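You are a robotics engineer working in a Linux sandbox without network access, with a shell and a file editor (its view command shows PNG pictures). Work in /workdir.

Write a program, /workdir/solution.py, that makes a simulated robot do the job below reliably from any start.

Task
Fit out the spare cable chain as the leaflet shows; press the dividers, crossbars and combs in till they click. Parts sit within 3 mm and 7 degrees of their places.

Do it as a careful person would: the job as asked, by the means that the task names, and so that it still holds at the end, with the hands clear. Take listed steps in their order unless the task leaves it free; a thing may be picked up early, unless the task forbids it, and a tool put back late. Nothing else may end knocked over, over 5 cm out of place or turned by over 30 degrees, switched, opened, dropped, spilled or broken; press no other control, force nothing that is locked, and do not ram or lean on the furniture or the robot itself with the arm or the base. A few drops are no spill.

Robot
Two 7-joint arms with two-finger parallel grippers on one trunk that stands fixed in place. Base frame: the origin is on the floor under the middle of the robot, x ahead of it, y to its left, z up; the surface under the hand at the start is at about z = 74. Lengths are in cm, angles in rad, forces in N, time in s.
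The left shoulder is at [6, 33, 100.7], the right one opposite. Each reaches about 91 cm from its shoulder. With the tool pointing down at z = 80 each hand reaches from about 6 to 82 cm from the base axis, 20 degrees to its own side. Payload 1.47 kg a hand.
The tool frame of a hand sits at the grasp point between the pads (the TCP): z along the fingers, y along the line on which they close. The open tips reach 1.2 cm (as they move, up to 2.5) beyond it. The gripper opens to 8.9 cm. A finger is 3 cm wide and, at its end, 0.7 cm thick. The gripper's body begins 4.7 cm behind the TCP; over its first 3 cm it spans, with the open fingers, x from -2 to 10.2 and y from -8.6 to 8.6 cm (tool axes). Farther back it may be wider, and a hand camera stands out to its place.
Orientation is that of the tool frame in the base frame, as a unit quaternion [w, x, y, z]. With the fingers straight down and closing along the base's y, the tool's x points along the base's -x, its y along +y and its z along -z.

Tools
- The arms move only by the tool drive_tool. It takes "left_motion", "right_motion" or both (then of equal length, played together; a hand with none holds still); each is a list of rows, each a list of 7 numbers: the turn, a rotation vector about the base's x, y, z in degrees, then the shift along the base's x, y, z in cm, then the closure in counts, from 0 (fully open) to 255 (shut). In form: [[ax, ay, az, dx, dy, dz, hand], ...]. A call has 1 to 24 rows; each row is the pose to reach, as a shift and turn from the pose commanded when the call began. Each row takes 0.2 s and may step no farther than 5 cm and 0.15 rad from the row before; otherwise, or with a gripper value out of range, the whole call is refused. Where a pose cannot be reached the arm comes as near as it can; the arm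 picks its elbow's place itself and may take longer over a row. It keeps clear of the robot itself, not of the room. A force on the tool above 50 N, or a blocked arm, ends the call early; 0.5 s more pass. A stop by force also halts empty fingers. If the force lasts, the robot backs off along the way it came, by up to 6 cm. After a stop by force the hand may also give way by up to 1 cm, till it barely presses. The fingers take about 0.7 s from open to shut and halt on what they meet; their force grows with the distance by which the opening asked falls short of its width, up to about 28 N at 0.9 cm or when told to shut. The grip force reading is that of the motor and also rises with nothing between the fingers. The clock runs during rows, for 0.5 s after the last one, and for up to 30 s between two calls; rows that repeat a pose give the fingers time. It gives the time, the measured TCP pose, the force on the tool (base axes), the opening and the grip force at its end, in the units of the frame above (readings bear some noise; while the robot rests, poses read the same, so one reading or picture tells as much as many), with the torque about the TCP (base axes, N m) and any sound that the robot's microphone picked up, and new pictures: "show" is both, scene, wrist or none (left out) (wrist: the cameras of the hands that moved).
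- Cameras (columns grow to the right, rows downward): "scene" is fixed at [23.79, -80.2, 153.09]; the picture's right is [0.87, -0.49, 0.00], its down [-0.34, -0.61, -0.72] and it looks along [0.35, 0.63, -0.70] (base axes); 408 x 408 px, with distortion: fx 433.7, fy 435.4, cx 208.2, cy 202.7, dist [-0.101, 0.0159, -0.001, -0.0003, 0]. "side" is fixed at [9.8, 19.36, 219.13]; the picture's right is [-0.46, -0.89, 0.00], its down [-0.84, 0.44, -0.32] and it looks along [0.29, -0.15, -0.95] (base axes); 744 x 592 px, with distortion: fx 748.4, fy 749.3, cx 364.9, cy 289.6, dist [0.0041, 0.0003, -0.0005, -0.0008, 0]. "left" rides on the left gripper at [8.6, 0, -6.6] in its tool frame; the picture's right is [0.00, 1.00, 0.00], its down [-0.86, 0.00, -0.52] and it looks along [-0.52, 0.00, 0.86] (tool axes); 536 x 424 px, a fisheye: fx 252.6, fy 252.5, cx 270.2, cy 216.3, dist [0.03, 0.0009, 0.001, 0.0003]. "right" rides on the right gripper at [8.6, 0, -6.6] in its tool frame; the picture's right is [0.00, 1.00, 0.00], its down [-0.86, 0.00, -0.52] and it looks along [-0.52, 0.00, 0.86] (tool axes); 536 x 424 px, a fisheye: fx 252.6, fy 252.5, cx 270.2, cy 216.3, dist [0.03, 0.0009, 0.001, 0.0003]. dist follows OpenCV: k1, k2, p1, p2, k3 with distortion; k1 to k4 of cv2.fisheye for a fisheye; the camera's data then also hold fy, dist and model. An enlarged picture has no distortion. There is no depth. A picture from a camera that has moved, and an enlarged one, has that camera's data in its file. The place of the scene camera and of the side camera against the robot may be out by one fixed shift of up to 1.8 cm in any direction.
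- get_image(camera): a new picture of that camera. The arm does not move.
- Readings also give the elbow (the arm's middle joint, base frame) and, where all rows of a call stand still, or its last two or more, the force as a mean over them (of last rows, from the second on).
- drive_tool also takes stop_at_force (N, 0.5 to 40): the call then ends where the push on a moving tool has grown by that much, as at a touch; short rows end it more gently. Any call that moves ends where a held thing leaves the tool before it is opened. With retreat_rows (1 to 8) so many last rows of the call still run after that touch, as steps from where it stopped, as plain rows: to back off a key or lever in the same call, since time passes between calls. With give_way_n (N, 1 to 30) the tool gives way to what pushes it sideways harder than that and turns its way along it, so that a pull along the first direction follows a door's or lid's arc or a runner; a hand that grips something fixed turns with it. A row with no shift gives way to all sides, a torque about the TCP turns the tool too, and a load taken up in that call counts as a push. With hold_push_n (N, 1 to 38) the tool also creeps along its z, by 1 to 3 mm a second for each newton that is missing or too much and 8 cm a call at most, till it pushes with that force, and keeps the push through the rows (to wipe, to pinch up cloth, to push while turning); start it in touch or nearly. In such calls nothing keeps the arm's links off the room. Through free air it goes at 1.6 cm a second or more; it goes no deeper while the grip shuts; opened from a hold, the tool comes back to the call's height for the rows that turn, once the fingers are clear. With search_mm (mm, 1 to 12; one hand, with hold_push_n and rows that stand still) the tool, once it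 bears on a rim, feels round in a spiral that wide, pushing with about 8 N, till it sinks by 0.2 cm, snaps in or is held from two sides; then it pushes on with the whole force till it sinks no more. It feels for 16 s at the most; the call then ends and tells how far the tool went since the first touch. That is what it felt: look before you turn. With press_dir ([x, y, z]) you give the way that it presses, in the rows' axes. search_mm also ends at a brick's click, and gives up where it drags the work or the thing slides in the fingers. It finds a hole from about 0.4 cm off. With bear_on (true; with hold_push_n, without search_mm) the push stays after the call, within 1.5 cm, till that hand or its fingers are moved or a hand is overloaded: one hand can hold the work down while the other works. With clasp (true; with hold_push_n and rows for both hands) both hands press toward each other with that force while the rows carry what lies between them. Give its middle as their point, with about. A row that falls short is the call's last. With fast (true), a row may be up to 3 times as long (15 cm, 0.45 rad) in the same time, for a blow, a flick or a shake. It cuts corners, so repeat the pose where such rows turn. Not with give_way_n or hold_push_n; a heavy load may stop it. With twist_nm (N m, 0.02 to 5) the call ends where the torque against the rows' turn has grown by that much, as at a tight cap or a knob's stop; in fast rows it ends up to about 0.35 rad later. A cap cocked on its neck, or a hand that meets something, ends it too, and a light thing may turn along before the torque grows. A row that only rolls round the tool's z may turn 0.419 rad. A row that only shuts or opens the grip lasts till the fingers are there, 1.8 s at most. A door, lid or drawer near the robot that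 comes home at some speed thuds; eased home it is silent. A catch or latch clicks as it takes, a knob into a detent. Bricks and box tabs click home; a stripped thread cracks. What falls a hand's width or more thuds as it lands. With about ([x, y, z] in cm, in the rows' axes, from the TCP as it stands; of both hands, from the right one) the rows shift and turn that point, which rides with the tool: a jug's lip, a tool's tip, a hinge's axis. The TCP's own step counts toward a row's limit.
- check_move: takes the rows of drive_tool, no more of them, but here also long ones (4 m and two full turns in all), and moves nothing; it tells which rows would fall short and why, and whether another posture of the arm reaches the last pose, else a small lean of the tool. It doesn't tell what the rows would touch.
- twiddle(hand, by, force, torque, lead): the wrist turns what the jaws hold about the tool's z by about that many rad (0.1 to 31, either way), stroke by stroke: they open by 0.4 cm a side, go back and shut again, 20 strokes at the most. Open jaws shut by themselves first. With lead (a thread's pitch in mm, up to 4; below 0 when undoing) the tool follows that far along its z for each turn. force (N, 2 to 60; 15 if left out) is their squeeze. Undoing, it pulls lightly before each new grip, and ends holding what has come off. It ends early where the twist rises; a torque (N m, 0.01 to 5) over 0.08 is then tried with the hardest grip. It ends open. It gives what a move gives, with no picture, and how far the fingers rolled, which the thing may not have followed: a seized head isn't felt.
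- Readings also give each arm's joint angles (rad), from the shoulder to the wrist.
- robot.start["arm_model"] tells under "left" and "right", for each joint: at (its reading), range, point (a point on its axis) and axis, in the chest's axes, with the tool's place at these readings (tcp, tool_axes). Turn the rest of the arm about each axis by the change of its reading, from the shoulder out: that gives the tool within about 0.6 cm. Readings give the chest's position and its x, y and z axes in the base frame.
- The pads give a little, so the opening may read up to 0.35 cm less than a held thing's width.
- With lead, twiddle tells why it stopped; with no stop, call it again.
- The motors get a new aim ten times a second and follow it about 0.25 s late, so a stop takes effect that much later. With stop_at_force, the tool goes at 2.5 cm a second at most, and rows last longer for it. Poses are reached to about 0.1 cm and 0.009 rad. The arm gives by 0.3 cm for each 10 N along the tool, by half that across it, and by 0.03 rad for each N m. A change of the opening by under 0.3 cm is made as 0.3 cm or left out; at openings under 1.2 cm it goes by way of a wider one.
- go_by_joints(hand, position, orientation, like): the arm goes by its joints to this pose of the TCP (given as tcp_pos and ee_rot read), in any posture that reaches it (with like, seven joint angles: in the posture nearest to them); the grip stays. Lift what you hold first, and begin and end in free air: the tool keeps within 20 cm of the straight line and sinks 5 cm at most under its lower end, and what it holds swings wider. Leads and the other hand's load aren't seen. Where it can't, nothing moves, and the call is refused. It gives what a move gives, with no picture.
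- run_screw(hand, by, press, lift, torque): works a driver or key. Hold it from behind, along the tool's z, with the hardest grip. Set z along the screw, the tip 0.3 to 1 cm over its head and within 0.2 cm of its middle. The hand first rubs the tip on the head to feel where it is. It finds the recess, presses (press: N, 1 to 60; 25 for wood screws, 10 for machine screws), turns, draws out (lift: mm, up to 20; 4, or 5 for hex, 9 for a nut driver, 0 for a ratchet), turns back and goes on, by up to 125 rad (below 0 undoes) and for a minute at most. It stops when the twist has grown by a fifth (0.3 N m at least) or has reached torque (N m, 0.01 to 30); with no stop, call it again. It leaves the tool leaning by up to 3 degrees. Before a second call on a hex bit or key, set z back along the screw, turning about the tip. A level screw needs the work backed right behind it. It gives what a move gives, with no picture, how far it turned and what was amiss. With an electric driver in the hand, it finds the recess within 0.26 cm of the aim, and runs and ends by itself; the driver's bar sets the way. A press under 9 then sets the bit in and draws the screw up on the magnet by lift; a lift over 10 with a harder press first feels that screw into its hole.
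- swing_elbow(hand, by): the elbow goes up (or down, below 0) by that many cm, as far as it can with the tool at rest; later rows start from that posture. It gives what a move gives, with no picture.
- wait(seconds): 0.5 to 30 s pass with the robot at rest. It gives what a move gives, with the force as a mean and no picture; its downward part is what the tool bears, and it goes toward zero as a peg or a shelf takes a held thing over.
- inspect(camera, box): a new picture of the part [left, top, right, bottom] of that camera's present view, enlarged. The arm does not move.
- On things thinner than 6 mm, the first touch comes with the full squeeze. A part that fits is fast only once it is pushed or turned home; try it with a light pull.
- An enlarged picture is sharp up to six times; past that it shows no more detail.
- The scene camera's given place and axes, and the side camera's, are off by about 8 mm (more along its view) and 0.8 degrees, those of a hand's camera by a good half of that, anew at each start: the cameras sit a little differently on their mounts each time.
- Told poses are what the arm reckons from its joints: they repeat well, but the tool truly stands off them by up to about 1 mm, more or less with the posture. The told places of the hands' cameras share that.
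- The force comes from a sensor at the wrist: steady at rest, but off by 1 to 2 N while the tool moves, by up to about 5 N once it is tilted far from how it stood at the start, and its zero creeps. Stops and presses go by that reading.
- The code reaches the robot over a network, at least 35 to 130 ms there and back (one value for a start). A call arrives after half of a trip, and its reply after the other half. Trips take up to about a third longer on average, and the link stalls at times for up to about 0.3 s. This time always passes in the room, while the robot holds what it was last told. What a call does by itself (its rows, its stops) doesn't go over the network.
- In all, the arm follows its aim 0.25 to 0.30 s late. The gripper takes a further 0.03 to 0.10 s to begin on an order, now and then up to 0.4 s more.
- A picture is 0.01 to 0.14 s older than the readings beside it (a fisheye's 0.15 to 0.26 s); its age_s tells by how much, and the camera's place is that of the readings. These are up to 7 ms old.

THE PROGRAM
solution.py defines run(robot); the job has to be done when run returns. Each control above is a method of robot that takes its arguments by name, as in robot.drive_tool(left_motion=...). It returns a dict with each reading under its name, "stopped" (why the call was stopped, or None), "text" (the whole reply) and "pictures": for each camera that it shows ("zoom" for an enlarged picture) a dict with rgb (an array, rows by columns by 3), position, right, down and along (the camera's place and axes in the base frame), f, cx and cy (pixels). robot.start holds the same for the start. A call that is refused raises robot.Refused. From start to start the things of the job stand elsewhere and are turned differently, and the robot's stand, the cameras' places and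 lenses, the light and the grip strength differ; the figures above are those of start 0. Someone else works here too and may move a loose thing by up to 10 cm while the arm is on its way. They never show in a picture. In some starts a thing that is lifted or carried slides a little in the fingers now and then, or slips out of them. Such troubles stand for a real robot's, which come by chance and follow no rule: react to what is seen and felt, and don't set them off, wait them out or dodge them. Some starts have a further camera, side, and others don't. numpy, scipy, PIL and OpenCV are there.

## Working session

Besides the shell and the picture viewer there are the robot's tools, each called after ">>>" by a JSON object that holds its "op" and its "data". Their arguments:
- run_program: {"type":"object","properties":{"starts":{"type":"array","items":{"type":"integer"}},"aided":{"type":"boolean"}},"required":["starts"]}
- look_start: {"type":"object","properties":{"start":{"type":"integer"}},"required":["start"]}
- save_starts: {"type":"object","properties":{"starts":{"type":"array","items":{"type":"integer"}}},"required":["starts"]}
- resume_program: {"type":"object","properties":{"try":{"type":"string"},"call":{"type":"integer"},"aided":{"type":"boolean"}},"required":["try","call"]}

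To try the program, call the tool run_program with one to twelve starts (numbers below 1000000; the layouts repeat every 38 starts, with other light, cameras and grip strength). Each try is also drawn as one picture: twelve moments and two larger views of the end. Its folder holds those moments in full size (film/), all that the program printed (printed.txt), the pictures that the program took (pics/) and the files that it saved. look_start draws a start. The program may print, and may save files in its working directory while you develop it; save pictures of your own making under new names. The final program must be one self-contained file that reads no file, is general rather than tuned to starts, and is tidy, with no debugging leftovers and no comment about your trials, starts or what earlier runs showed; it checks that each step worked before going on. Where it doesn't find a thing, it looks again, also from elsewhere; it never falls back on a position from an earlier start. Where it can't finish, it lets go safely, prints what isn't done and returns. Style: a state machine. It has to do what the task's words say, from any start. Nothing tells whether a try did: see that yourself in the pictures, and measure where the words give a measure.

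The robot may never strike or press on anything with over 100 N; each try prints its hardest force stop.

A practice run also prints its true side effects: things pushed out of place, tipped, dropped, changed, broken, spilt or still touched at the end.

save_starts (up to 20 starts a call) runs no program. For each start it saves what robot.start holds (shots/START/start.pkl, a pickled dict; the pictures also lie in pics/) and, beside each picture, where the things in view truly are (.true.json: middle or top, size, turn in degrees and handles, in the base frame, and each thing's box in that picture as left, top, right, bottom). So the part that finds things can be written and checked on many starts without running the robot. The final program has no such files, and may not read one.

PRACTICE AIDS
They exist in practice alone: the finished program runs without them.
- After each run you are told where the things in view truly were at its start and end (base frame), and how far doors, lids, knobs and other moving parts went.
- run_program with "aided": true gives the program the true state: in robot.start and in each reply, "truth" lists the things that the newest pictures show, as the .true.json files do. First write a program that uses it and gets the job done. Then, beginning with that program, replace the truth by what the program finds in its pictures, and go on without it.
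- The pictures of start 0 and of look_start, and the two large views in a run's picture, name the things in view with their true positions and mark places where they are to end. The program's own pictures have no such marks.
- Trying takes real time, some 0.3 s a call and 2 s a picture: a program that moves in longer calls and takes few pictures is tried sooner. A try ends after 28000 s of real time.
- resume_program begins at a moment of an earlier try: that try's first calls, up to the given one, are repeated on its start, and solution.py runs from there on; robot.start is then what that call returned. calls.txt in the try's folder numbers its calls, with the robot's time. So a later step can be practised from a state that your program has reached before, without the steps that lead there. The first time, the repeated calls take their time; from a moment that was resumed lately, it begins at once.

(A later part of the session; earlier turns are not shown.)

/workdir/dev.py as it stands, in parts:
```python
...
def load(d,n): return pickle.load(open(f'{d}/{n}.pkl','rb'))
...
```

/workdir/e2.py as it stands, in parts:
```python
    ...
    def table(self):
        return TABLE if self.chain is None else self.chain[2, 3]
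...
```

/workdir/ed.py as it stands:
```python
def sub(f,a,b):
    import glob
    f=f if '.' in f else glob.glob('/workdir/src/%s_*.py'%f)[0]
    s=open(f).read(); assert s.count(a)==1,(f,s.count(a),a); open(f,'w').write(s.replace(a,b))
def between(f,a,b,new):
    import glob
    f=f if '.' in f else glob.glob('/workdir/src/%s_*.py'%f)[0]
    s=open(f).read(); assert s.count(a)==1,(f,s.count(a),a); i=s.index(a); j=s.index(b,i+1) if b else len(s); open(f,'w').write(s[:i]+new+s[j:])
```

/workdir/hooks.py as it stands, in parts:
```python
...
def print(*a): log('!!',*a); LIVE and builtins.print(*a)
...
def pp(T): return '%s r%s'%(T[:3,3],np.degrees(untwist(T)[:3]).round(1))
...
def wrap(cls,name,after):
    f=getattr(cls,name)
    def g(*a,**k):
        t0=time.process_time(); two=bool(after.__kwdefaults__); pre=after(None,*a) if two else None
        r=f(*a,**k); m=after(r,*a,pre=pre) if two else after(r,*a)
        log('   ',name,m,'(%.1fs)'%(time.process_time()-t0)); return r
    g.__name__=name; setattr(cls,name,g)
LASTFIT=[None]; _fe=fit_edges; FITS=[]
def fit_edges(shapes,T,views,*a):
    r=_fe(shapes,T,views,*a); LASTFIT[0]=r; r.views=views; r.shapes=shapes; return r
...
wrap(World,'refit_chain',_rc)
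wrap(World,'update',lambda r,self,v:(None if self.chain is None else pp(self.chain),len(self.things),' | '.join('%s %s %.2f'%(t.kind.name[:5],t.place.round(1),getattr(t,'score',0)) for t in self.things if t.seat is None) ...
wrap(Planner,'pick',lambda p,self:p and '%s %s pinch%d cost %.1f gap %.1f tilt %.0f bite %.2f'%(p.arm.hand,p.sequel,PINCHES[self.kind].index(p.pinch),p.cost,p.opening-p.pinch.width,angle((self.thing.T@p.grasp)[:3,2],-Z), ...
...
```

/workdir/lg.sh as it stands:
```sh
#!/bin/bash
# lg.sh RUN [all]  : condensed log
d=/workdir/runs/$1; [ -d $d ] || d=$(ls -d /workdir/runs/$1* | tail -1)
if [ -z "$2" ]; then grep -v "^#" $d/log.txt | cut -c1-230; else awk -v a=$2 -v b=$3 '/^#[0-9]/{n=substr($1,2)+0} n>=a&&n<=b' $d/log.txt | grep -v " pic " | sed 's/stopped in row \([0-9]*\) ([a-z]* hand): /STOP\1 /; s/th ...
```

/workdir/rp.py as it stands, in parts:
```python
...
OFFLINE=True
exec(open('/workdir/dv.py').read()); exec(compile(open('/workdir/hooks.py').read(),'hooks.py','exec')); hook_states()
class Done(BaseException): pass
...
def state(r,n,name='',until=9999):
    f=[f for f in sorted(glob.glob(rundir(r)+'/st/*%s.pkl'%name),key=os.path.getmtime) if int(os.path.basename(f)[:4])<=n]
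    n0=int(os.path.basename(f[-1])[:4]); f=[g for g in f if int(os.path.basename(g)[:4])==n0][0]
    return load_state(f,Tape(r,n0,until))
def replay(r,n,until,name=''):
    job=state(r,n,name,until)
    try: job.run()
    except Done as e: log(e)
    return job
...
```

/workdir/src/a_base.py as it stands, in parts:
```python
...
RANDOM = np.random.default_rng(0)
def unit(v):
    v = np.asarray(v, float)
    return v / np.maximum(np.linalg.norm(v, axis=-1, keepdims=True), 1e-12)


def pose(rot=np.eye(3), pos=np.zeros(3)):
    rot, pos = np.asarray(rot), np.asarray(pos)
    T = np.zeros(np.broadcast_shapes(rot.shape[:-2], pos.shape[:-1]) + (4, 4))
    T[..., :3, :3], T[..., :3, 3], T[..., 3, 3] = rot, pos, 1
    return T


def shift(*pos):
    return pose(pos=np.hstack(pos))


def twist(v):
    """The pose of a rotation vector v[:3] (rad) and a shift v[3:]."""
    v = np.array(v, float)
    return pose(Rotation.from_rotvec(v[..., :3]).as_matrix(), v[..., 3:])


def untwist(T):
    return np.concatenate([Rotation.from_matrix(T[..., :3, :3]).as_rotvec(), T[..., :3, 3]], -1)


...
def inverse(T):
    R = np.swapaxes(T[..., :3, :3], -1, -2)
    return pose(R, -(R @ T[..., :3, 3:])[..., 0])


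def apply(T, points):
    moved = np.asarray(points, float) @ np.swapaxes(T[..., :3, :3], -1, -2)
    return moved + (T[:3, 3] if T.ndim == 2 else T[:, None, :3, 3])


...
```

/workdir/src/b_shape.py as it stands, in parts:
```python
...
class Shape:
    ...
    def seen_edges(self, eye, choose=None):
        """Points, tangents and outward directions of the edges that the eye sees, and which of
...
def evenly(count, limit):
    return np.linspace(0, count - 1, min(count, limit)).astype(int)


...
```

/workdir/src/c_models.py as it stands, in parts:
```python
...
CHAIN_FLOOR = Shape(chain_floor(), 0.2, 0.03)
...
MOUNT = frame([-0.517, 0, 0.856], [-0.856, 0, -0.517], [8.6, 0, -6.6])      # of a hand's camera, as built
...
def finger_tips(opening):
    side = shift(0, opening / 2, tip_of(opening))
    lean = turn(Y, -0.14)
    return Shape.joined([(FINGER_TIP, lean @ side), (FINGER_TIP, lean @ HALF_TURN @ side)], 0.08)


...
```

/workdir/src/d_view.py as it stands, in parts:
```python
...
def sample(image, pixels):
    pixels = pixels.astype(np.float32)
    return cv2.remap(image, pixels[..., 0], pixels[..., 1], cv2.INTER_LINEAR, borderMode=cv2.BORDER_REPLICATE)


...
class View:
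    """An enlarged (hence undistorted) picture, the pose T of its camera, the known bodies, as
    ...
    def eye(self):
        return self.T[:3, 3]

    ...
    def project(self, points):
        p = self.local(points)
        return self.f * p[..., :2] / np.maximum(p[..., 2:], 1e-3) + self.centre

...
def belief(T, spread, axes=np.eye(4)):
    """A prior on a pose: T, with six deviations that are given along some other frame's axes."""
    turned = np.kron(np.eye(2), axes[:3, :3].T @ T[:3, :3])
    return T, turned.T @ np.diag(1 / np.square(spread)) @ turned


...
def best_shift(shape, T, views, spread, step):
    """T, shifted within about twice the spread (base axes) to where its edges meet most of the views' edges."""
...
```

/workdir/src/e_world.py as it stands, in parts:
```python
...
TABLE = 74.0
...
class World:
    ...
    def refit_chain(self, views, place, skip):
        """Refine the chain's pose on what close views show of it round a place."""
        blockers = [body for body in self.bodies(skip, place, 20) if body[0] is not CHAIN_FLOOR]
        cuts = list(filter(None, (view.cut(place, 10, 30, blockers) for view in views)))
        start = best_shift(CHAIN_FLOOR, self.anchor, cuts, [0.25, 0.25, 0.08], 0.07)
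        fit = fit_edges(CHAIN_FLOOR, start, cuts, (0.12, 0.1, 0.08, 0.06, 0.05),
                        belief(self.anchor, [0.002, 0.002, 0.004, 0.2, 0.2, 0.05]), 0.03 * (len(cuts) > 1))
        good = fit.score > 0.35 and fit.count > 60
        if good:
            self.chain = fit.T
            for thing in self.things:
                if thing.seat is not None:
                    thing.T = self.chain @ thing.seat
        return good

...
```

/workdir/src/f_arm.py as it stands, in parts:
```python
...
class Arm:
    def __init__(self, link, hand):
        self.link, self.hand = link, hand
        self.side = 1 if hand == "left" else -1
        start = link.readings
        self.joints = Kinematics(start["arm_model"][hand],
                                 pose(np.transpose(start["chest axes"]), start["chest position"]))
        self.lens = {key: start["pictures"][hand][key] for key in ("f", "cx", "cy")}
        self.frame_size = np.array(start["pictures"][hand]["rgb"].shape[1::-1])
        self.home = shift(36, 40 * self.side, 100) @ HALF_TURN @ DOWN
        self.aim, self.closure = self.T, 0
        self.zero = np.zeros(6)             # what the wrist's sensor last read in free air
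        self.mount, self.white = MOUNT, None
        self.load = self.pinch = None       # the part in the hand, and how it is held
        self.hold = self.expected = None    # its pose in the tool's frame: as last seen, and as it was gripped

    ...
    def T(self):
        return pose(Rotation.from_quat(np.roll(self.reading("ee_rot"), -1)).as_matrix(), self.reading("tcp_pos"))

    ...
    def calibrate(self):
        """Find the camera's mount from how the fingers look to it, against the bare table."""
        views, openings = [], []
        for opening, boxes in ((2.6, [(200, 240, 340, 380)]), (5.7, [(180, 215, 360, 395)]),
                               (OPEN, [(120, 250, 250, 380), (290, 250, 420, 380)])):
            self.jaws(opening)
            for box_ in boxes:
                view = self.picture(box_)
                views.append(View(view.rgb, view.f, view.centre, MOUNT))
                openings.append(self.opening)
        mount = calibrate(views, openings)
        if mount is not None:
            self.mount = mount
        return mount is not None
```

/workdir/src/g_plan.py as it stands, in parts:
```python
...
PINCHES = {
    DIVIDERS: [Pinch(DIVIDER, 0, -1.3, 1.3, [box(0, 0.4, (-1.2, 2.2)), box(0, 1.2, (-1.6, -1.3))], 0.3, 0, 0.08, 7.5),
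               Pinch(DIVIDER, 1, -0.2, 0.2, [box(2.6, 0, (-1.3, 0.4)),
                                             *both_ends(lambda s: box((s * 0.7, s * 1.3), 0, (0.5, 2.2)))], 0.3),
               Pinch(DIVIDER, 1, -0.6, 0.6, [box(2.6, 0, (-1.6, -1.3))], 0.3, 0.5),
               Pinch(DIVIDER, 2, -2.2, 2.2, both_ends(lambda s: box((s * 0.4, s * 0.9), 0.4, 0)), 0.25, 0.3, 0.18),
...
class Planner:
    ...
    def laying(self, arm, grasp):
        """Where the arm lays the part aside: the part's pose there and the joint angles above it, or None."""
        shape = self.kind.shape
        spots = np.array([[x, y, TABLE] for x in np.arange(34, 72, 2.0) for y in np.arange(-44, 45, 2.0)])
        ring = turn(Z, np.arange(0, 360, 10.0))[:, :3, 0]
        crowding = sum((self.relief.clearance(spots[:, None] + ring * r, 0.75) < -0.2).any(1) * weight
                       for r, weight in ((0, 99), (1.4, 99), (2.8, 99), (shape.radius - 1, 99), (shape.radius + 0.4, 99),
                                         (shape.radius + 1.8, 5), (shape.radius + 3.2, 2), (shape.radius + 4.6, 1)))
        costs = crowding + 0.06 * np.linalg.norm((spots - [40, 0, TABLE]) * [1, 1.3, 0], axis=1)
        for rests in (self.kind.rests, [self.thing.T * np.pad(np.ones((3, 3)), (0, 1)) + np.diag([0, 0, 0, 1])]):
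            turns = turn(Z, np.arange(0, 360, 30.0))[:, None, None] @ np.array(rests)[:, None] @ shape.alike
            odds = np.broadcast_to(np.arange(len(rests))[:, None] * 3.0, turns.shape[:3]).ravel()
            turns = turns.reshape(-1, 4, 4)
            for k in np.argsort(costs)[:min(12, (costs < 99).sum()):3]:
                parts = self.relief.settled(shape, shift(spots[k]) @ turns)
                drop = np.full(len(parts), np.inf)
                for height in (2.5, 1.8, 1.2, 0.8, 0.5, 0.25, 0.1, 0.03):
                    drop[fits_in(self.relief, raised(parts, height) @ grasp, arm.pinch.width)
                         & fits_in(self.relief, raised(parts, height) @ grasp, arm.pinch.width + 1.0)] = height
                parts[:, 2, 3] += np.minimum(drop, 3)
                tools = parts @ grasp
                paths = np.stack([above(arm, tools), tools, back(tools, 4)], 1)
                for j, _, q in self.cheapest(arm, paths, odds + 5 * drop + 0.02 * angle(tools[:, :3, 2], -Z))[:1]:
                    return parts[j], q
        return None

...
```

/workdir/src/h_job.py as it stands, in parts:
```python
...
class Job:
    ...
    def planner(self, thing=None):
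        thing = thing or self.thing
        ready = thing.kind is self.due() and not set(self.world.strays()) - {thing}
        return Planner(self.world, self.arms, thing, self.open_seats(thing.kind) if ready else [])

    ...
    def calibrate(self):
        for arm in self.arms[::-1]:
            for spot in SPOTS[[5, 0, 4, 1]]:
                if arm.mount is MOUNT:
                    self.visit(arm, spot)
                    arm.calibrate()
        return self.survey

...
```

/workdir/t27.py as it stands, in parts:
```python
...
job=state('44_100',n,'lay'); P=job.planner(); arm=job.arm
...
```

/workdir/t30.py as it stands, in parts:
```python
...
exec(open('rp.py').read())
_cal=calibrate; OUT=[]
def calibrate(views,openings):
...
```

View /workdir/v/a.png

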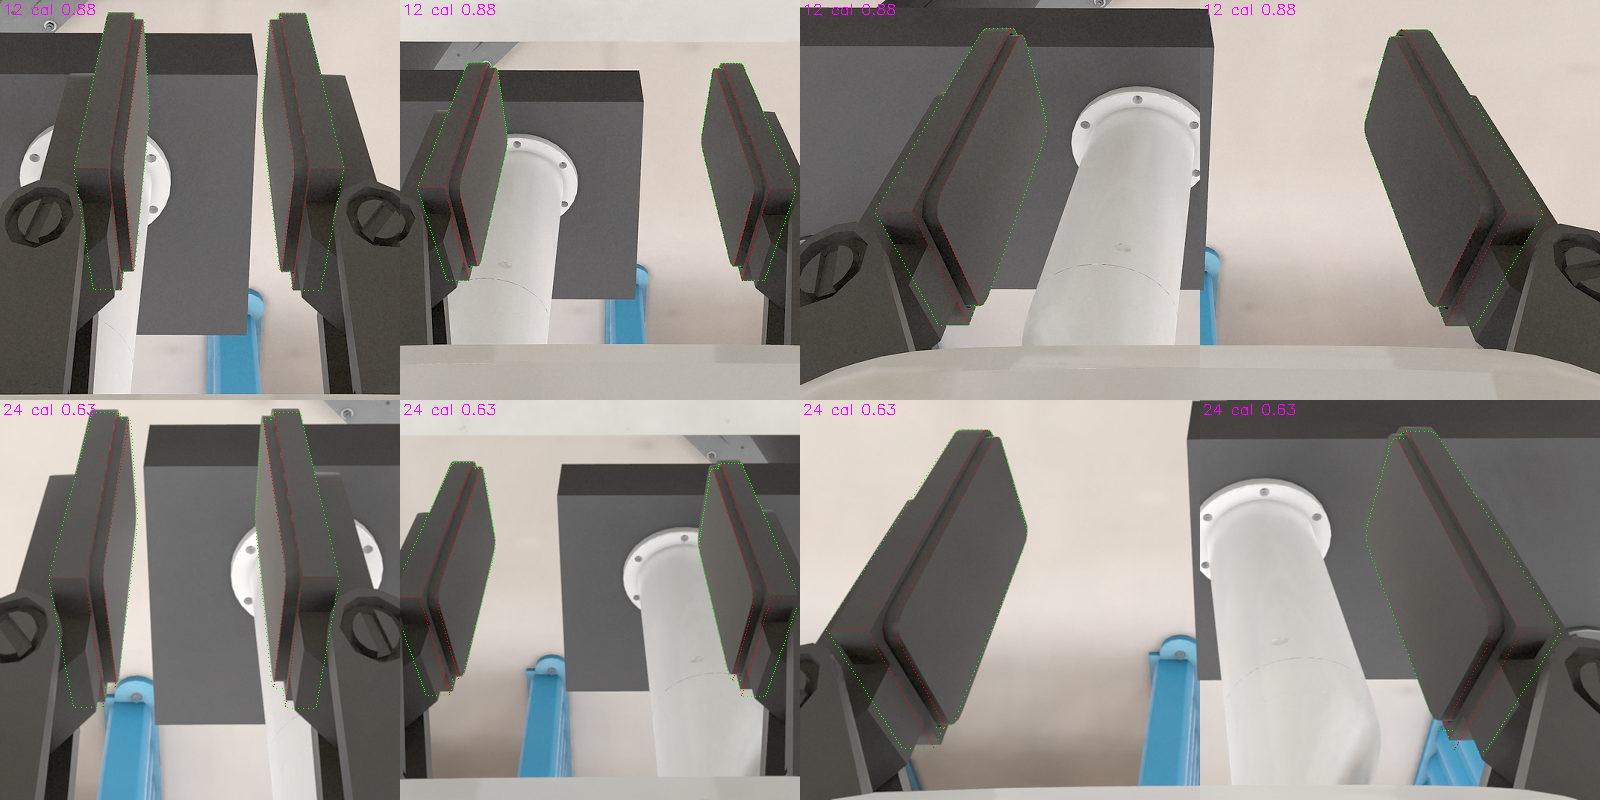

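```bash
cd /workdir && cat > t31.py <<'E'
# collect calibration views
exec(open('rp.py').read())
ALL=[]
def calibrate(views,openings): ALL.append((CUR,[(cv2.imencode('.png',v.rgb)[1],v.f,v.centre) for v in views],openings)); return MOUNT.copy()
def log(*a): pass
seen=set()
for d in sorted(glob.glob('runs/*/st/0000_calibrate.pkl'))[::-1]:
    CUR=d.split('/')[1]; n=CUR.split('start')[1]
    if n in seen: continue
    STOP=lambda self,name: name=='survey'
    try: replay(CUR[:3]+'_'+n,0,60,'calibrate'); seen.add(n)
    except Exception as e: builtins.print(CUR,repr(e)[:80])
pickle.dump(ALL,open('cal.pkl','wb')); builtins.print(len(ALL))
E
time python t31.py; cat > t32.py <<'E'
exec(open('rp.py').read())
ALL=pickle.load(open('cal.pkl','rb'))
for name,vs,openings in ALL:
    views=[View(cv2.imdecode(a,1),f,c,MOUNT) for a,f,c in vs]
    m=calibrate(views,openings); f0=LASTFIT[0]; shapes=f0.shapes; res=[]
    for s in RANDOM.normal(0,1,(8,6))*[.005,.005,.005,.2,.2,.2]:
        f=_fe(shapes,twist(s)@f0.T,views,(0.25,0.15, 0.1, 0.06, 0.04, 0.03, 0.02, 0.02),belief(np.eye(4), [0.03] * 3 + [2.0] * 3)); res.append(f)
    b=max(res,key=lambda f:f.score); far=apply(MOUNT,np.array([0,0,39.]))
    log(name,'%.2f'%f0.score,np.sort([f.score for f in res]),'far diff',apply(inverse(b.T),far)-apply(inverse(f0.T),far))
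E
time python t32.py > o1.txt; sort -k2 -n o1.txt | head -30; wc -l o1.txt
```

```text
168
047_start126 0.63 [0.31 0.37 0.38 0.39 0.39 0.43 0.44 0.83] far diff [-0.59  0.22 -0.36]
022_start12 0.65 [0.54 0.56 0.7  0.72 0.73 0.79 0.87 0.87] far diff [-0.16  0.14 -0.22]
039_start100 0.70 [0.57 0.6  0.61 0.61 0.62 0.63 0.69 0.78] far diff [-0.48 -0.24 -0.22]
025_start0 0.73 [0.46 0.67 0.73 0.89 0.89 0.89 0.89 0.89] far diff [-0.35  0.14 -0.09]
039_start109 0.78 [0.31 0.32 0.34 0.36 0.38 0.78 0.78 0.78] far diff [-0.01 -0.   -0.01]
026_start1 0.79 [0.28 0.35 0.63 0.63 0.67 0.8  0.8  0.8 ] far diff [0.01 0.03 0.  ]
025_start24 0.80 [0.3  0.31 0.32 0.33 0.33 0.38 0.76 0.8 ] far diff [ 0. -0.  0.]
025_start24 0.80 [0.31 0.34 0.43 0.43 0.51 0.55 0.6  0.8 ] far diff [-0. -0. -0.]
026_start22 0.80 [0.3  0.32 0.32 0.44 0.65 0.8  0.8  0.8 ] far diff [-0.  0. -0.]
036_start67 0.80 [0.33 0.36 0.38 0.42 0.67 0.85 0.85 0.85] far diff [ 0.24 -0.1   0.06]
046_start116 0.80 [0.31 0.39 0.46 0.46 0.62 0.8  0.81 0.81] far diff [ 0.01 -0.01  0.  ]
047_start134 0.80 [0.29 0.32 0.38 0.45 0.64 0.64 0.79 0.8 ] far diff [0. 0. 0.]
020_start13 0.81 [0.31 0.35 0.36 0.36 0.38 0.6  0.73 0.81] far diff [ 0. -0.  0.]
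026_start8 0.81 [0.33 0.35 0.37 0.41 0.45 0.57 0.67 0.81] far diff [-0. -0. -0.]
036_start69 0.81 [0.34 0.35 0.36 0.39 0.4  0.53 0.58 0.62] far diff [-0.02 -0.04 -0.12]
039_start104 0.81 [0.27 0.3  0.32 0.34 0.48 0.58 0.8  0.81] far diff [ 0. -0.  0.]
039_start108 0.81 [0.34 0.35 0.38 0.67 0.8  0.82 0.82 0.82] far diff [ 0.02 -0.02  0.  ]
046_start117 0.81 [0.34 0.36 0.38 0.39 0.39 0.5  0.8  0.81] far diff [-0. -0. -0.]
026_start15 0.82 [0.32 0.33 0.33 0.34 0.35 0.55 0.61 0.63] far diff [-0.07  0.01  0.12]
026_start18 0.82 [0.27 0.31 0.33 0.37 0.42 0.55 0.82 0.82] far diff [-0.  0. -0.]
028_start27 0.82 [0.36 0.38 0.38 0.41 0.43 0.44 0.54 0.65] far diff [0.32 0.42 0.25]
046_start114 0.82 [0.39 0.4  0.46 0.64 0.67 0.82 0.82 0.83] far diff [ 0. -0.  0.]
046_start116 0.82 [0.33 0.33 0.43 0.65 0.82 0.82 0.82 0.82] far diff [-0. -0. -0.]
047_start135 0.82 [0.39 0.4  0.46 0.81 0.82 0.82 0.82 0.82] far diff [ 0. -0.  0.]
022_start7 0.83 [0.37 0.38 0.39 0.4  0.42 0.47 0.61 0.83] far diff [-0.01 -0.01 -0.  ]
025_start20 0.83 [0.35 0.38 0.39 0.4  0.43 0.65 0.83 0.83] far diff [-0.  0. -0.]
026_start1 0.83 [0.46 0.48 0.49 0.49 0.5  0.56 0.83 0.83] far diff [ 0. -0.  0.]
029_start49 0.83 [0.35 0.36 0.39 0.39 0.39 0.41 0.46 0.61] far diff [ 0.15 -0.12 -0.22]
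036_start59 0.83 [0.3  0.4  0.47 0.64 0.83 0.83 0.83 0.83] far diff [ 0.  0. -0.]
046_start114 0.83 [0.36 0.36 0.38 0.4  0.42 0.45 0.55 0.83] far diff [ 0. -0.  0.]
168 o1.txt
real	0m37.616s
user	0m33.435s
sys	0m2.378s

real	2m10.159s
user	2m9.353s
sys	0m0.354s
```

```bash
cd /workdir && sed -n 1,98p src/a_base.py; python - <<'E'
exec(open('ed.py').read())
between('d','def calibrate(views, openings):',None,'''def calibrate(views, openings):
    """How a hand's fingers seem to be displaced in its camera's views of them at several openings."""
    shapes = [finger_tips(opening) for opening in openings]
    grid = np.stack(np.meshgrid(*[np.arange(-1.8, 1.81, 0.12)] * 3), -1).reshape(-1, 3)
    contrast = np.zeros(len(grid))
    for view, shape in zip(views, shapes):
        points, _, across, outline = shape.seen_edges(view.eye)
        rim = np.flatnonzero(outline & (points[:, 2] > -1))
        grey = view.rgb.mean(2)
        dark = cv2.GaussianBlur((grey < 0.45 * np.percentile(grey, 85)).astype(np.float32), (0, 0), 4)
        for k in rim[evenly(len(rim), 40)]:
            inside, outside = (sample(dark, view.project(points[k] + s * across[k] + grid[None])) for s in (-0.1, 0.1))
            contrast += (inside - outside)[0]

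    def best_of(guesses):
        return max((fit_edges(shapes, T, views, (0.15, 0.1, 0.06, 0.04, 0.03, 0.02, 0.02),
                              belief(np.eye(4), [0.03] * 3 + [2.0] * 3)) for T in guesses), key=lambda f: f.score)

    depths = np.round((grid - grid[contrast.argmax()]) @ unit(views[0].eye) / 0.15)
    fit = best_of(shift(grid[np.argmax(contrast - 1e3 * (depths != k))]) for k in range(-5, 6))
    for spread in (0.012, 0.006):
        fit = best_of([fit.T, *twist(RANDOM.normal(0, [spread] * 3 + [5 * spread] * 3, (10, 6))) @ fit.T])
    return fit
''')
E
cat > t32.py <<'E'
exec(open('rp.py').read())
ALL=pickle.load(open('cal.pkl','rb'))[int(sys.argv[1])::2]
for name,vs,openings in ALL:
    views=[View(cv2.imdecode(a,1),f,c,MOUNT) for a,f,c in vs]; t0=time.time()
    f0=calibrate(views,openings); shapes=f0.shapes; res=[]; t0=time.time()-t0
    for s in RANDOM.normal(0,1,(16,6))*[.008,.008,.008,.08,.08,.08]:
        f=_fe(shapes,twist(s)@f0.T,views,(0.15, 0.1, 0.06, 0.04, 0.03, 0.02, 0.02),belief(np.eye(4), [0.03] * 3 + [2.0] * 3)); res.append(f)
    b=max(res,key=lambda f:f.score); far=apply(MOUNT,np.array([0,0,39.])); d=apply(inverse(b.T),far)-apply(inverse(f0.T),far)
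    log(name,'%.2f %.2f %.2f'%(f0.score,b.score,np.linalg.norm(d)),np.sort([f.score for f in res])[::2],'far diff',d,'%.1fs'%t0)
E
(python t32.py 0 > o1.txt & python t32.py 1 > o2.txt; wait); cat o1.txt o2.txt | sort -k2 -n | head -12;  cat o1.txt o2.txt | sort -k4 -n | tail -8
```

```text
"""Fit out the spare cable chain: four dividers, two shelves, five crossbars, two combs.

The hand cameras are calibrated on their own fingers and survey the table. Parts are located by
fitting their edges to the pictures, grasps are planned against a height map, and a part that
does not lie as it has to go in is passed from one hand to the other. A state machine (Job)
leads each part through look, pick, pass, set, press and check.
"""
import itertools
from collections import namedtuple
from functools import cached_property, lru_cache

import cv2
import numpy as np
from scipy import ndimage
from scipy.spatial import ConvexHull
from scipy.spatial.transform import Rotation

# ---------------------------------------------------------------------------
# Poses are 4 x 4 matrices (or stacks of them) in the base frame; lengths are in cm.
# ---------------------------------------------------------------------------
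HANDS = ("left", "right")
X, Y, Z = np.eye(3)
RANDOM = np.random.default_rng(0)


def unit(v):
    v = np.asarray(v, float)
    return v / np.maximum(np.linalg.norm(v, axis=-1, keepdims=True), 1e-12)


def pose(rot=np.eye(3), pos=np.zeros(3)):
    rot, pos = np.asarray(rot), np.asarray(pos)
    T = np.zeros(np.broadcast_shapes(rot.shape[:-2], pos.shape[:-1]) + (4, 4))
    T[..., :3, :3], T[..., :3, 3], T[..., 3, 3] = rot, pos, 1
    return T


def shift(*pos):
    return pose(pos=np.hstack(pos))


def twist(v):
    """The pose of a rotation vector v[:3] (rad) and a shift v[3:]."""
    v = np.array(v, float)
    return pose(Rotation.from_rotvec(v[..., :3]).as_matrix(), v[..., 3:])


def untwist(T):
    return np.concatenate([Rotation.from_matrix(T[..., :3, :3]).as_rotvec(), T[..., :3, 3]], -1)


def turn(axis, degrees):
    return pose(Rotation.from_rotvec(np.radians(degrees)[..., None] * unit(axis)).as_matrix())


def inverse(T):
    R = np.swapaxes(T[..., :3, :3], -1, -2)
    return pose(R, -(R @ T[..., :3, 3:])[..., 0])


def apply(T, points):
    moved = np.asarray(points, float) @ np.swapaxes(T[..., :3, :3], -1, -2)
    return moved + (T[:3, 3] if T.ndim == 2 else T[:, None, :3, 3])


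def frame(z, y, pos=np.zeros(3)):
    """The pose whose z axis is z and whose y axis is as near y as can be."""
    z = unit(z)
    x = unit(np.cross(y, z))
    return pose(np.stack(np.broadcast_arrays(x, np.cross(z, x), z), -1), pos)


def gap(A, B):
    """Distance (cm) and angle (degrees) between two poses."""
    v = untwist(inverse(A) @ B)
    return np.linalg.norm(v[..., 3:], axis=-1), np.degrees(np.linalg.norm(v[..., :3], axis=-1))


def blend(A, B, share):
    """The pose (or poses) that share of the way from A to B."""
    share = np.asarray(share, float)[..., None]
    v = Rotation.from_matrix(B[:3, :3] @ A[:3, :3].T).as_rotvec()
    return pose(Rotation.from_rotvec(v * share).as_matrix() @ A[:3, :3], A[:3, 3] + share * (B - A)[:3, 3])


def angle(a, b):
    return np.degrees(np.arccos(np.clip((unit(a) * unit(b)).sum(-1), -1, 1)))


def scatter(T, spread, count):
    """T itself and random poses round it; spread holds six deviations in T's own frame."""
    steps = RANDOM.normal(size=(count, 6)) * spread
    steps[0] = 0
    return T @ twist(steps)


DOWN = turn(Y, 180)
HALF_TURN = turn(Z, 180)
039_start109 0.79 0.79 0.12 [0.3  0.78 0.78 0.78 0.78 0.78 0.79 0.79] far diff [-0.08 -0.09 -0.03] 2.1s
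025_start24 0.80 0.80 0.00 [0.74 0.78 0.8  0.8  0.8  0.8  0.8  0.8 ] far diff [-0. -0. -0.] 2.1s
025_start24 0.80 0.81 0.00 [0.46 0.76 0.8  0.8  0.8  0.8  0.8  0.81] far diff [-0. -0. -0.] 1.9s
026_start1 0.80 0.80 0.00 [0.35 0.66 0.78 0.79 0.8  0.8  0.8  0.8 ] far diff [-0. -0. -0.] 2.0s
026_start22 0.80 0.80 0.00 [0.35 0.63 0.8  0.8  0.8  0.8  0.8  0.8 ] far diff [ 0. -0.  0.] 2.0s
047_start134 0.80 0.80 0.00 [0.33 0.64 0.8  0.8  0.8  0.8  0.8  0.8 ] far diff [0. 0. 0.] 2.1s
020_start13 0.81 0.81 0.00 [0.52 0.76 0.81 0.81 0.81 0.81 0.81 0.81] far diff [-0. -0. -0.] 2.1s
036_start69 0.81 0.82 0.00 [0.31 0.4  0.61 0.81 0.81 0.81 0.81 0.82] far diff [0. 0. 0.] 2.1s
039_start104 0.81 0.81 0.01 [0.32 0.43 0.63 0.81 0.81 0.81 0.81 0.81] far diff [0.01 0.   0.  ] 2.0s
046_start116 0.81 0.81 0.02 [0.34 0.44 0.8  0.8  0.8  0.8  0.81 0.81] far diff [-0.01  0.01 -0.  ] 2.2s
046_start117 0.81 0.81 0.00 [0.34 0.66 0.8  0.81 0.81 0.81 0.81 0.81] far diff [-0.  0. -0.] 2.0s
026_start15 0.82 0.82 0.01 [0.65 0.82 0.82 0.82 0.82 0.82 0.82 0.82] far diff [-0.01  0.   -0.  ] 2.1s
025_start4 0.92 0.92 0.02 [0.63 0.81 0.81 0.92 0.92 0.92 0.92 0.92] far diff [0.02 0.01 0.  ] 2.2s
028_start17 0.86 0.86 0.02 [0.48 0.72 0.85 0.86 0.86 0.86 0.86 0.86] far diff [-0.02  0.   -0.01] 2.0s
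046_start116 0.81 0.81 0.02 [0.34 0.44 0.8  0.8  0.8  0.8  0.81 0.81] far diff [-0.01  0.01 -0.  ] 2.2s
046_start116 0.82 0.82 0.02 [0.38 0.4  0.67 0.82 0.82 0.82 0.82 0.82] far diff [-0.   -0.02  0.  ] 2.1s
026_start29 0.86 0.85 0.03 [0.37 0.55 0.75 0.84 0.85 0.85 0.85 0.85] far diff [-0.01  0.03 -0.  ] 2.2s
046_start113 0.87 0.87 0.03 [0.53 0.86 0.87 0.87 0.87 0.87 0.87 0.87] far diff [-0.    0.03 -0.  ] 2.3s
046_start123 0.84 0.84 0.04 [0.4  0.45 0.84 0.84 0.84 0.84 0.84 0.84] far diff [ 0.01 -0.04  0.  ] 1.9s
039_start109 0.79 0.79 0.12 [0.3  0.78 0.78 0.78 0.78 0.78 0.79 0.79] far diff [-0.08 -0.09 -0.03] 2.1s
```

```bash
cd /workdir && python - <<'E'
exec(open('ed.py').read())
sub('f','''        self.mount, self.white = MOUNT, None
''','''        self.mount, self.trust = MOUNT, 0.4     # the camera's pose on the tool, and how well that fitted
        self.white = None                   # the table's colour in that camera
''')
sub('f','''        """Find the camera's mount from how the fingers look to it, against the bare table."""''','''        """Find the camera's mount from how the fingers look to it."""''')
sub('f','''        mount = calibrate(views, openings)
        if mount is not None:
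            self.mount = mount
        return mount is not None
''','''        fit = calibrate(views, openings)
        if fit.score > self.trust:
            self.mount, self.trust = inverse(fit.T) @ MOUNT, fit.score
''')
sub('h','if arm.mount is MOUNT:','if arm.trust < 0.76:')
sub('hooks.py',"wrap(World,'update'","wrap(Arm,'calibrate',lambda r,self:'%.2f %s'%(self.trust,untwist(inverse(MOUNT)@self.mount)))\nwrap(World,'update'")
E
for r in runs/046_start1* runs/047_start1*; do echo $r $(grep -h refit_chain $r/log.txt | awk '{print $3}' | sort -n | awk '{a[NR]=$1} END{print NR, a[1],a[2],a[3],a[int(NR/4)],a[int(NR/2)],a[NR]}'); done
cat > t33.py <<'E'
exec(open('rp.py').read())
for a in sys.argv[1:]:
    r,n=a.split(':'); job=state(r,int(n),'lay'); arm=job.arm; g=inverse(arm.hold)
    log(r,n,job.thing.kind.name,arm.hand,pp(g),PINCHES[job.thing.kind].index(arm.pinch))
    f=job.planner().laying(arm,g); log(f and pp(f[0]))
E
grep -n "== lay" runs/047_start{126,127,131}/log.txt; python t33.py 47_126:225
```

```text
runs/046_start112 28 0.60 0.64 0.64 0.70 0.84 0.89
runs/046_start113 30 0.70 0.76 0.77 0.80 0.85 0.95
runs/046_start114 33 0.63 0.65 0.65 0.68 0.76 0.89
runs/046_start115 36 0.59 0.60 0.67 0.73 0.78 0.90
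runs/046_start116 54 0.65 0.69 0.70 0.73 0.77 0.93
runs/046_start117 27 0.61 0.62 0.65 0.70 0.77 0.84
runs/046_start118 28 0.71 0.74 0.75 0.77 0.80 0.91
runs/046_start119 31 0.61 0.62 0.70 0.74 0.81 0.90
runs/046_start120 29 0.61 0.61 0.67 0.71 0.74 0.87
runs/046_start121 26 0.67 0.68 0.71 0.74 0.80 0.88
runs/046_start122 31 0.56 0.60 0.62 0.77 0.87 0.92
runs/046_start123 32 0.57 0.63 0.63 0.70 0.77 0.92
runs/047_start124 35 0.60 0.64 0.66 0.73 0.78 0.92
runs/047_start125 26 0.63 0.64 0.67 0.72 0.84 0.90
runs/047_start126 34 0.19 0.20 0.20 0.41 0.53 0.74
runs/047_start127 29 0.64 0.68 0.71 0.78 0.82 0.90
runs/047_start128 29 0.69 0.70 0.70 0.78 0.83 0.90
runs/047_start129 28 0.72 0.72 0.75 0.82 0.84 0.91
runs/047_start130 32 0.67 0.68 0.71 0.74 0.80 0.91
runs/047_start131 39 0.66 0.67 0.68 0.71 0.77 0.90
runs/047_start132 29 0.72 0.73 0.75 0.77 0.81 0.88
runs/047_start133 31 0.66 0.67 0.70 0.74 0.80 0.90
runs/047_start134 29 0.56 0.71 0.72 0.74 0.81 0.90
runs/047_start135 32 0.70 0.72 0.76 0.80 0.84 0.97
runs/047_start126/log.txt:229:== lay divider call 225 cpu 55 setbacks 3
runs/047_start126/log.txt:233:== lay divider call 226 cpu 55 setbacks 4
runs/047_start126/log.txt:292:== lay divider call 269 cpu 68 setbacks 6
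runs/047_start126/log.txt:378:== lay divider call 337 cpu 80 setbacks 8.5
runs/047_start126/log.txt:436:== lay divider call 384 cpu 90 setbacks 10.0
runs/047_start126/log.txt:908:== lay divider call 777 cpu 205 setbacks 19.25
runs/047_start126/log.txt:983:== lay divider call 840 cpu 218 setbacks 20.75
runs/047_start126/log.txt:987:== lay divider call 841 cpu 218 setbacks 21.75
runs/047_start127/log.txt:424:== lay divider call 372 cpu 88 setbacks 4.5
runs/047_start127/log.txt:428:== lay divider call 373 cpu 88 setbacks 5.5
runs/047_start131/log.txt:1012:== lay comb call 838 cpu 139 setbacks 1.0
runs/047_start131/log.txt:1147:== lay comb call 946 cpu 148 setbacks 4.5
runs/047_start131/log.txt:1151:== lay comb call 947 cpu 148 setbacks 5.5
47_126 225 divider left [ 0.29 -0.03  2.73] r[-180.     0.     0.2] 1
None
```

```bash
cd /workdir && python - <<'E'
exec(open('ed.py').read())
sub('g','''        for rests in (self.kind.rests, [self.thing.T * np.pad(np.ones((3, 3)), (0, 1)) + np.diag([0, 0, 0, 1])]):''',
'''        for rests in ([*self.kind.rests, np.eye(4)], [pose(self.thing.T[:3, :3])]):''')
between('e','        start = best_shift(CHAIN_FLOOR, self.anchor, cuts','        if good:','''
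        def fit_round(anchor, spread):
            start = best_shift(CHAIN_FLOOR, anchor, cuts, [spread, spread, 0.08], 0.07)
            return fit_edges(CHAIN_FLOOR, start, cuts, (0.12, 0.1, 0.08, 0.06, 0.05),
                             belief(anchor, [0.002, 0.002, 0.004, spread, spread, 0.05]), 0.03 * (len(cuts) > 1))

        fit = fit_round(self.anchor, 0.23)
        if fit.score < 0.55 and fit.count > 150:
            wider = fit_round(self.anchor, 0.75)
            if wider.score > max(fit.score + 0.1, 0.55):
                fit, self.anchor = wider, pose(self.anchor[:3, :3], [*wider.T[:2, 3], TABLE])
        good = fit.score > 0.35 and fit.count > 60
''')
sub('e','def fit_round(anchor, spread):','def fit_within(spread):')
sub('e','best_shift(CHAIN_FLOOR, anchor, cuts','best_shift(CHAIN_FLOOR, self.anchor, cuts')
sub('e','belief(anchor, [0.002','belief(self.anchor, [0.002')
sub('e','fit_round(self.anchor, 0.23)','fit_within(0.25)')
sub('e','fit_round(self.anchor, 0.75)','fit_within(0.75)')
E
python t33.py 47_126:225 47_127:372 47_131:946; python - <<'E'
exec(open('rp.py').read())
replay('47_126',161,169,'align')
E
./lg.sh 047_start131 | grep -n "" | sed -n '/== lay comb call 838/,$p' | cut -c1-190 | head -90
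```

```text
47_126 225 divider left [ 0.29 -0.03  2.73] r[-180.     0.     0.2] 1
[40.    0.   76.23] r[  0.   0. -30.]
47_127 372 divider left [-0.5   0.    3.26] r[173.9   0.   46.6] 1
[40.    0.   76.23] r[  -0.   -0. -150.]
47_131 946 comb left [ 0.   -0.    2.81] r[-127.2 -127.3    0.1] 0
[40.    0.   75.93] r[  -0.   -0. -150.]
== align divider call 161 cpu 0 setbacks 0
#162 207 drive l 1  [63.95, 10.88, 87.21] F [0.1, 0.2, 0.1] w 0.4 25.6 
#164 pic left [157, 90, 376, 310]
    refit_chain True 0.53 n311 moved [ 0.13 -0.28 -0.01] now [62.4   4.74 73.99] r[-0.   0.   0.1] (0.4s)
#165 pic left [200, 200, 335, 335]
    see 0.72 n82 d[-0.   -0.03  0.1 ] r[-0.  -0.1 -0. ] hold [-0.3  -0.03  2.82]  (0.3s)
#166 210 drive l 2  [64.1, 11.02, 82.64] F [-0.2, 0.3, 0.6] w 0.4 25.9 
#167 211 drive l 1  [64.06, 10.78, 82.78] F [-0.3, 0.0, 0.3] w 0.4 25.9 
#169 pic left [134, 97, 399, 363]
    refit_chain True 0.54 n312 moved [ 0.01  0.06 -0.  ] now [62.41  4.8  73.99] r[-0.   0.   0.1] (0.2s)
== insert divider call 169 cpu 1 setbacks 0
end of tape
321:== lay comb call 838 cpu 139 setbacks 1.0
322:== locate comb call 843 cpu 139 setbacks 1.5
323:    relocate True 0.84 d[-0.06 -0.03 -0.02] r[-0.  -0.   0.1] at [39.93 -0.02 74.58] tilt 90  (0.3s)
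324:== decide comb call 852 cpu 140 setbacks 1.5
325:    pick right pass pinch1 cost 4.3 gap 1.3 tilt 0 bite 0.78 (4.8s)
326:== pick comb call 852 cpu 145 setbacks 1.5
327:    verify 0.93 n303 d[ 0.06 -0.04 -0.06] r[-0.7 -0.1 -0.2]  (0.1s)
328:== measure comb call 862 cpu 145 setbacks 1.5
329:    see 0.89 n259 d[ 0.01  0.03 -0.  ] r[ 0.1 -0.   0.2] hold [3.88 0.01 1.97]  (0.1s)
330:== hand_over comb call 864 cpu 145 setbacks 1.5
331:    see 0.83 n260 d[ 0.01  0.04 -0.  ] r[ 0.1 -0.   0.2] hold [3.88 0.02 1.97]  (0.1s)
332:== measure comb call 879 cpu 146 setbacks 1.5
333:    see 0.91 n206 d[-0.02 -0.    0.09] r[-0.1  0.1  0. ] hold [-0.02 -0.    2.89]  (0.1s)
334:== carry comb call 881 cpu 146 setbacks 1.5
335:== align comb call 883 cpu 146 setbacks 1.5
336:    refit_chain True 0.66 n328 moved [ 0.1  -0.01 -0.01] now [61.54 14.91 73.98] r[-0.  0.  0.] (0.1s)
337:    see 0.75 n200 d[ 0.  -0.   0.1] r[-0.3 -0.   0.1] hold [ 0.   -0.    2.91]  (0.2s)
338:    refit_chain True 0.70 n287 moved [ 0.14 -0.01 -0.01] now [61.66 14.91 73.98] r[-0.  0. -0.] (0.1s)
339:== insert comb call 890 cpu 146 setbacks 1.5
340:!! insert: the comb does not go in
341:== recover comb call 899 cpu 146 setbacks 2.5
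342:== measure comb call 902 cpu 146 setbacks 2.5
343:    see 0.72 n203 d[ 0.   -0.01  0.  ] r[-0.  -0.   0.1] hold [ 0.   -0.01  2.81]  (0.2s)
344:== carry comb call 904 cpu 147 setbacks 2.5
345:== align comb call 905 cpu 147 setbacks 2.5
346:    refit_chain True 0.74 n328 moved [-0.02  0.03 -0.01] now [61.64 14.94 73.97] r[-0. -0. -0.] (0.1s)
347:    see 0.73 n205 d[-0.   -0.01  0.  ] r[-0.   0.   0.1] hold [-0.   -0.01  2.81]  (0.2s)
348:    refit_chain True 0.70 n259 moved [-0.23 -0.01  0.  ] now [61.43 14.93 73.98] r[-0.  0.  0.] (0.1s)
349:== insert comb call 912 cpu 147 setbacks 2.5
350:!! insert: the comb does not go in
351:== recover comb call 921 cpu 147 setbacks 3.5
352:== measure comb call 924 cpu 147 setbacks 3.5
353:    see 0.72 n205 d[ 0. -0.  0.] r[-0.1  0.   0.1] hold [ 0.   -0.    2.81]  (0.2s)
354:== carry comb call 926 cpu 148 setbacks 3.5
355:== align comb call 927 cpu 148 setbacks 3.5
356:    refit_chain True 0.68 n328 moved [ 0.02 -0.02  0.01] now [61.46 14.91 73.98] r[-0. -0.  0.] (0.1s)
357:    see 0.70 n206 d[ 0. -0.  0.] r[-0.   0.   0.1] hold [ 0.   -0.    2.81]  (0.2s)
358:    refit_chain True 0.67 n290 moved [ 0.2   0.01 -0.01] now [61.63 14.92 73.97] r[-0.  0. -0.] (0.1s)
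359:== insert comb call 935 cpu 148 setbacks 3.5
360:!! insert: the comb does not go in
361:== recover comb call 943 cpu 148 setbacks 4.5
362:== lay comb call 946 cpu 148 setbacks 4.5
363:!! lay: no place to lay the comb down
364:== recover comb call 946 cpu 148 setbacks 5.5
365:== lay comb call 947 cpu 148 setbacks 5.5
366:!! lay: no place to lay the comb down
367:== recover comb call 947 cpu 148 setbacks 6.5
368:== put_down comb call 948 cpu 148 setbacks 6.5
369:== locate comb call 951 cpu 148 setbacks 6.5
370:    refit_chain True 0.72 n670 moved [-0.24  0.01  0.  ] now [61.42 14.93 73.97] r[-0.  -0.   0.1] (0.1s)
371:    relocate True 0.72 d[-0.27 -0.   -0.53] r[ -2.   -0.4 179.8] at [61.42 33.68 76.59] tilt 0  (1.5s)
372:== decide comb call 960 cpu 150 setbacks 6.5
373:    pick left set pinch0 cost 0.8 gap 1.3 tilt 0 bite 2.58 (0.7s)
374:== pick comb call 960 cpu 151 setbacks 6.5
375:    verify 0.89 n233 d[0.05 0.   0.06] r[ 0.2  0.  -0. ]  (0.1s)
376:== measure comb call 970 cpu 151 setbacks 6.5
377:    see 0.92 n194 d[0.03 0.01 0.02] r[-0.2 -0.  -0.1] hold [ 0.03 -0.01  1.7 ]  (0.1s)
378:== carry comb call 972 cpu 151 setbacks 6.5
379:== align comb call 973 cpu 151 setbacks 6.5
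380:    refit_chain True 0.72 n325 moved [ 0.01 -0.01  0.  ] now [61.42 14.92 73.98] r[-0. -0.  0.] (0.1s)
381:    see 0.90 n195 d[0.03 0.01 0.02] r[-0.3  0.  -0.1] hold [ 0.02 -0.01  1.7 ]  (0.1s)
382:    refit_chain True 0.72 n269 moved [ 0.02  0.   -0.  ] now [61.44 14.93 73.98] r[-0.  0. -0.] (0.1s)
383:== insert comb call 980 cpu 152 setbacks 6.5
384:== press comb call 983 cpu 152 setbacks 6.5
385:== let_go comb call 988 cpu 152 setbacks 6.5
386:== check comb call 991 cpu 152 setbacks 6.5
387:    verify 0.89 n226 d[0.01 0.01 0.08] r[ 0.2  0.3 -0. ]  (0.1s)
388:== choose comb call 993 cpu 152 setbacks 0
389:== finish  call 993 cpu 152 setbacks 0
390:END cpu 152 calls 995 pics 200 clicks 11
```

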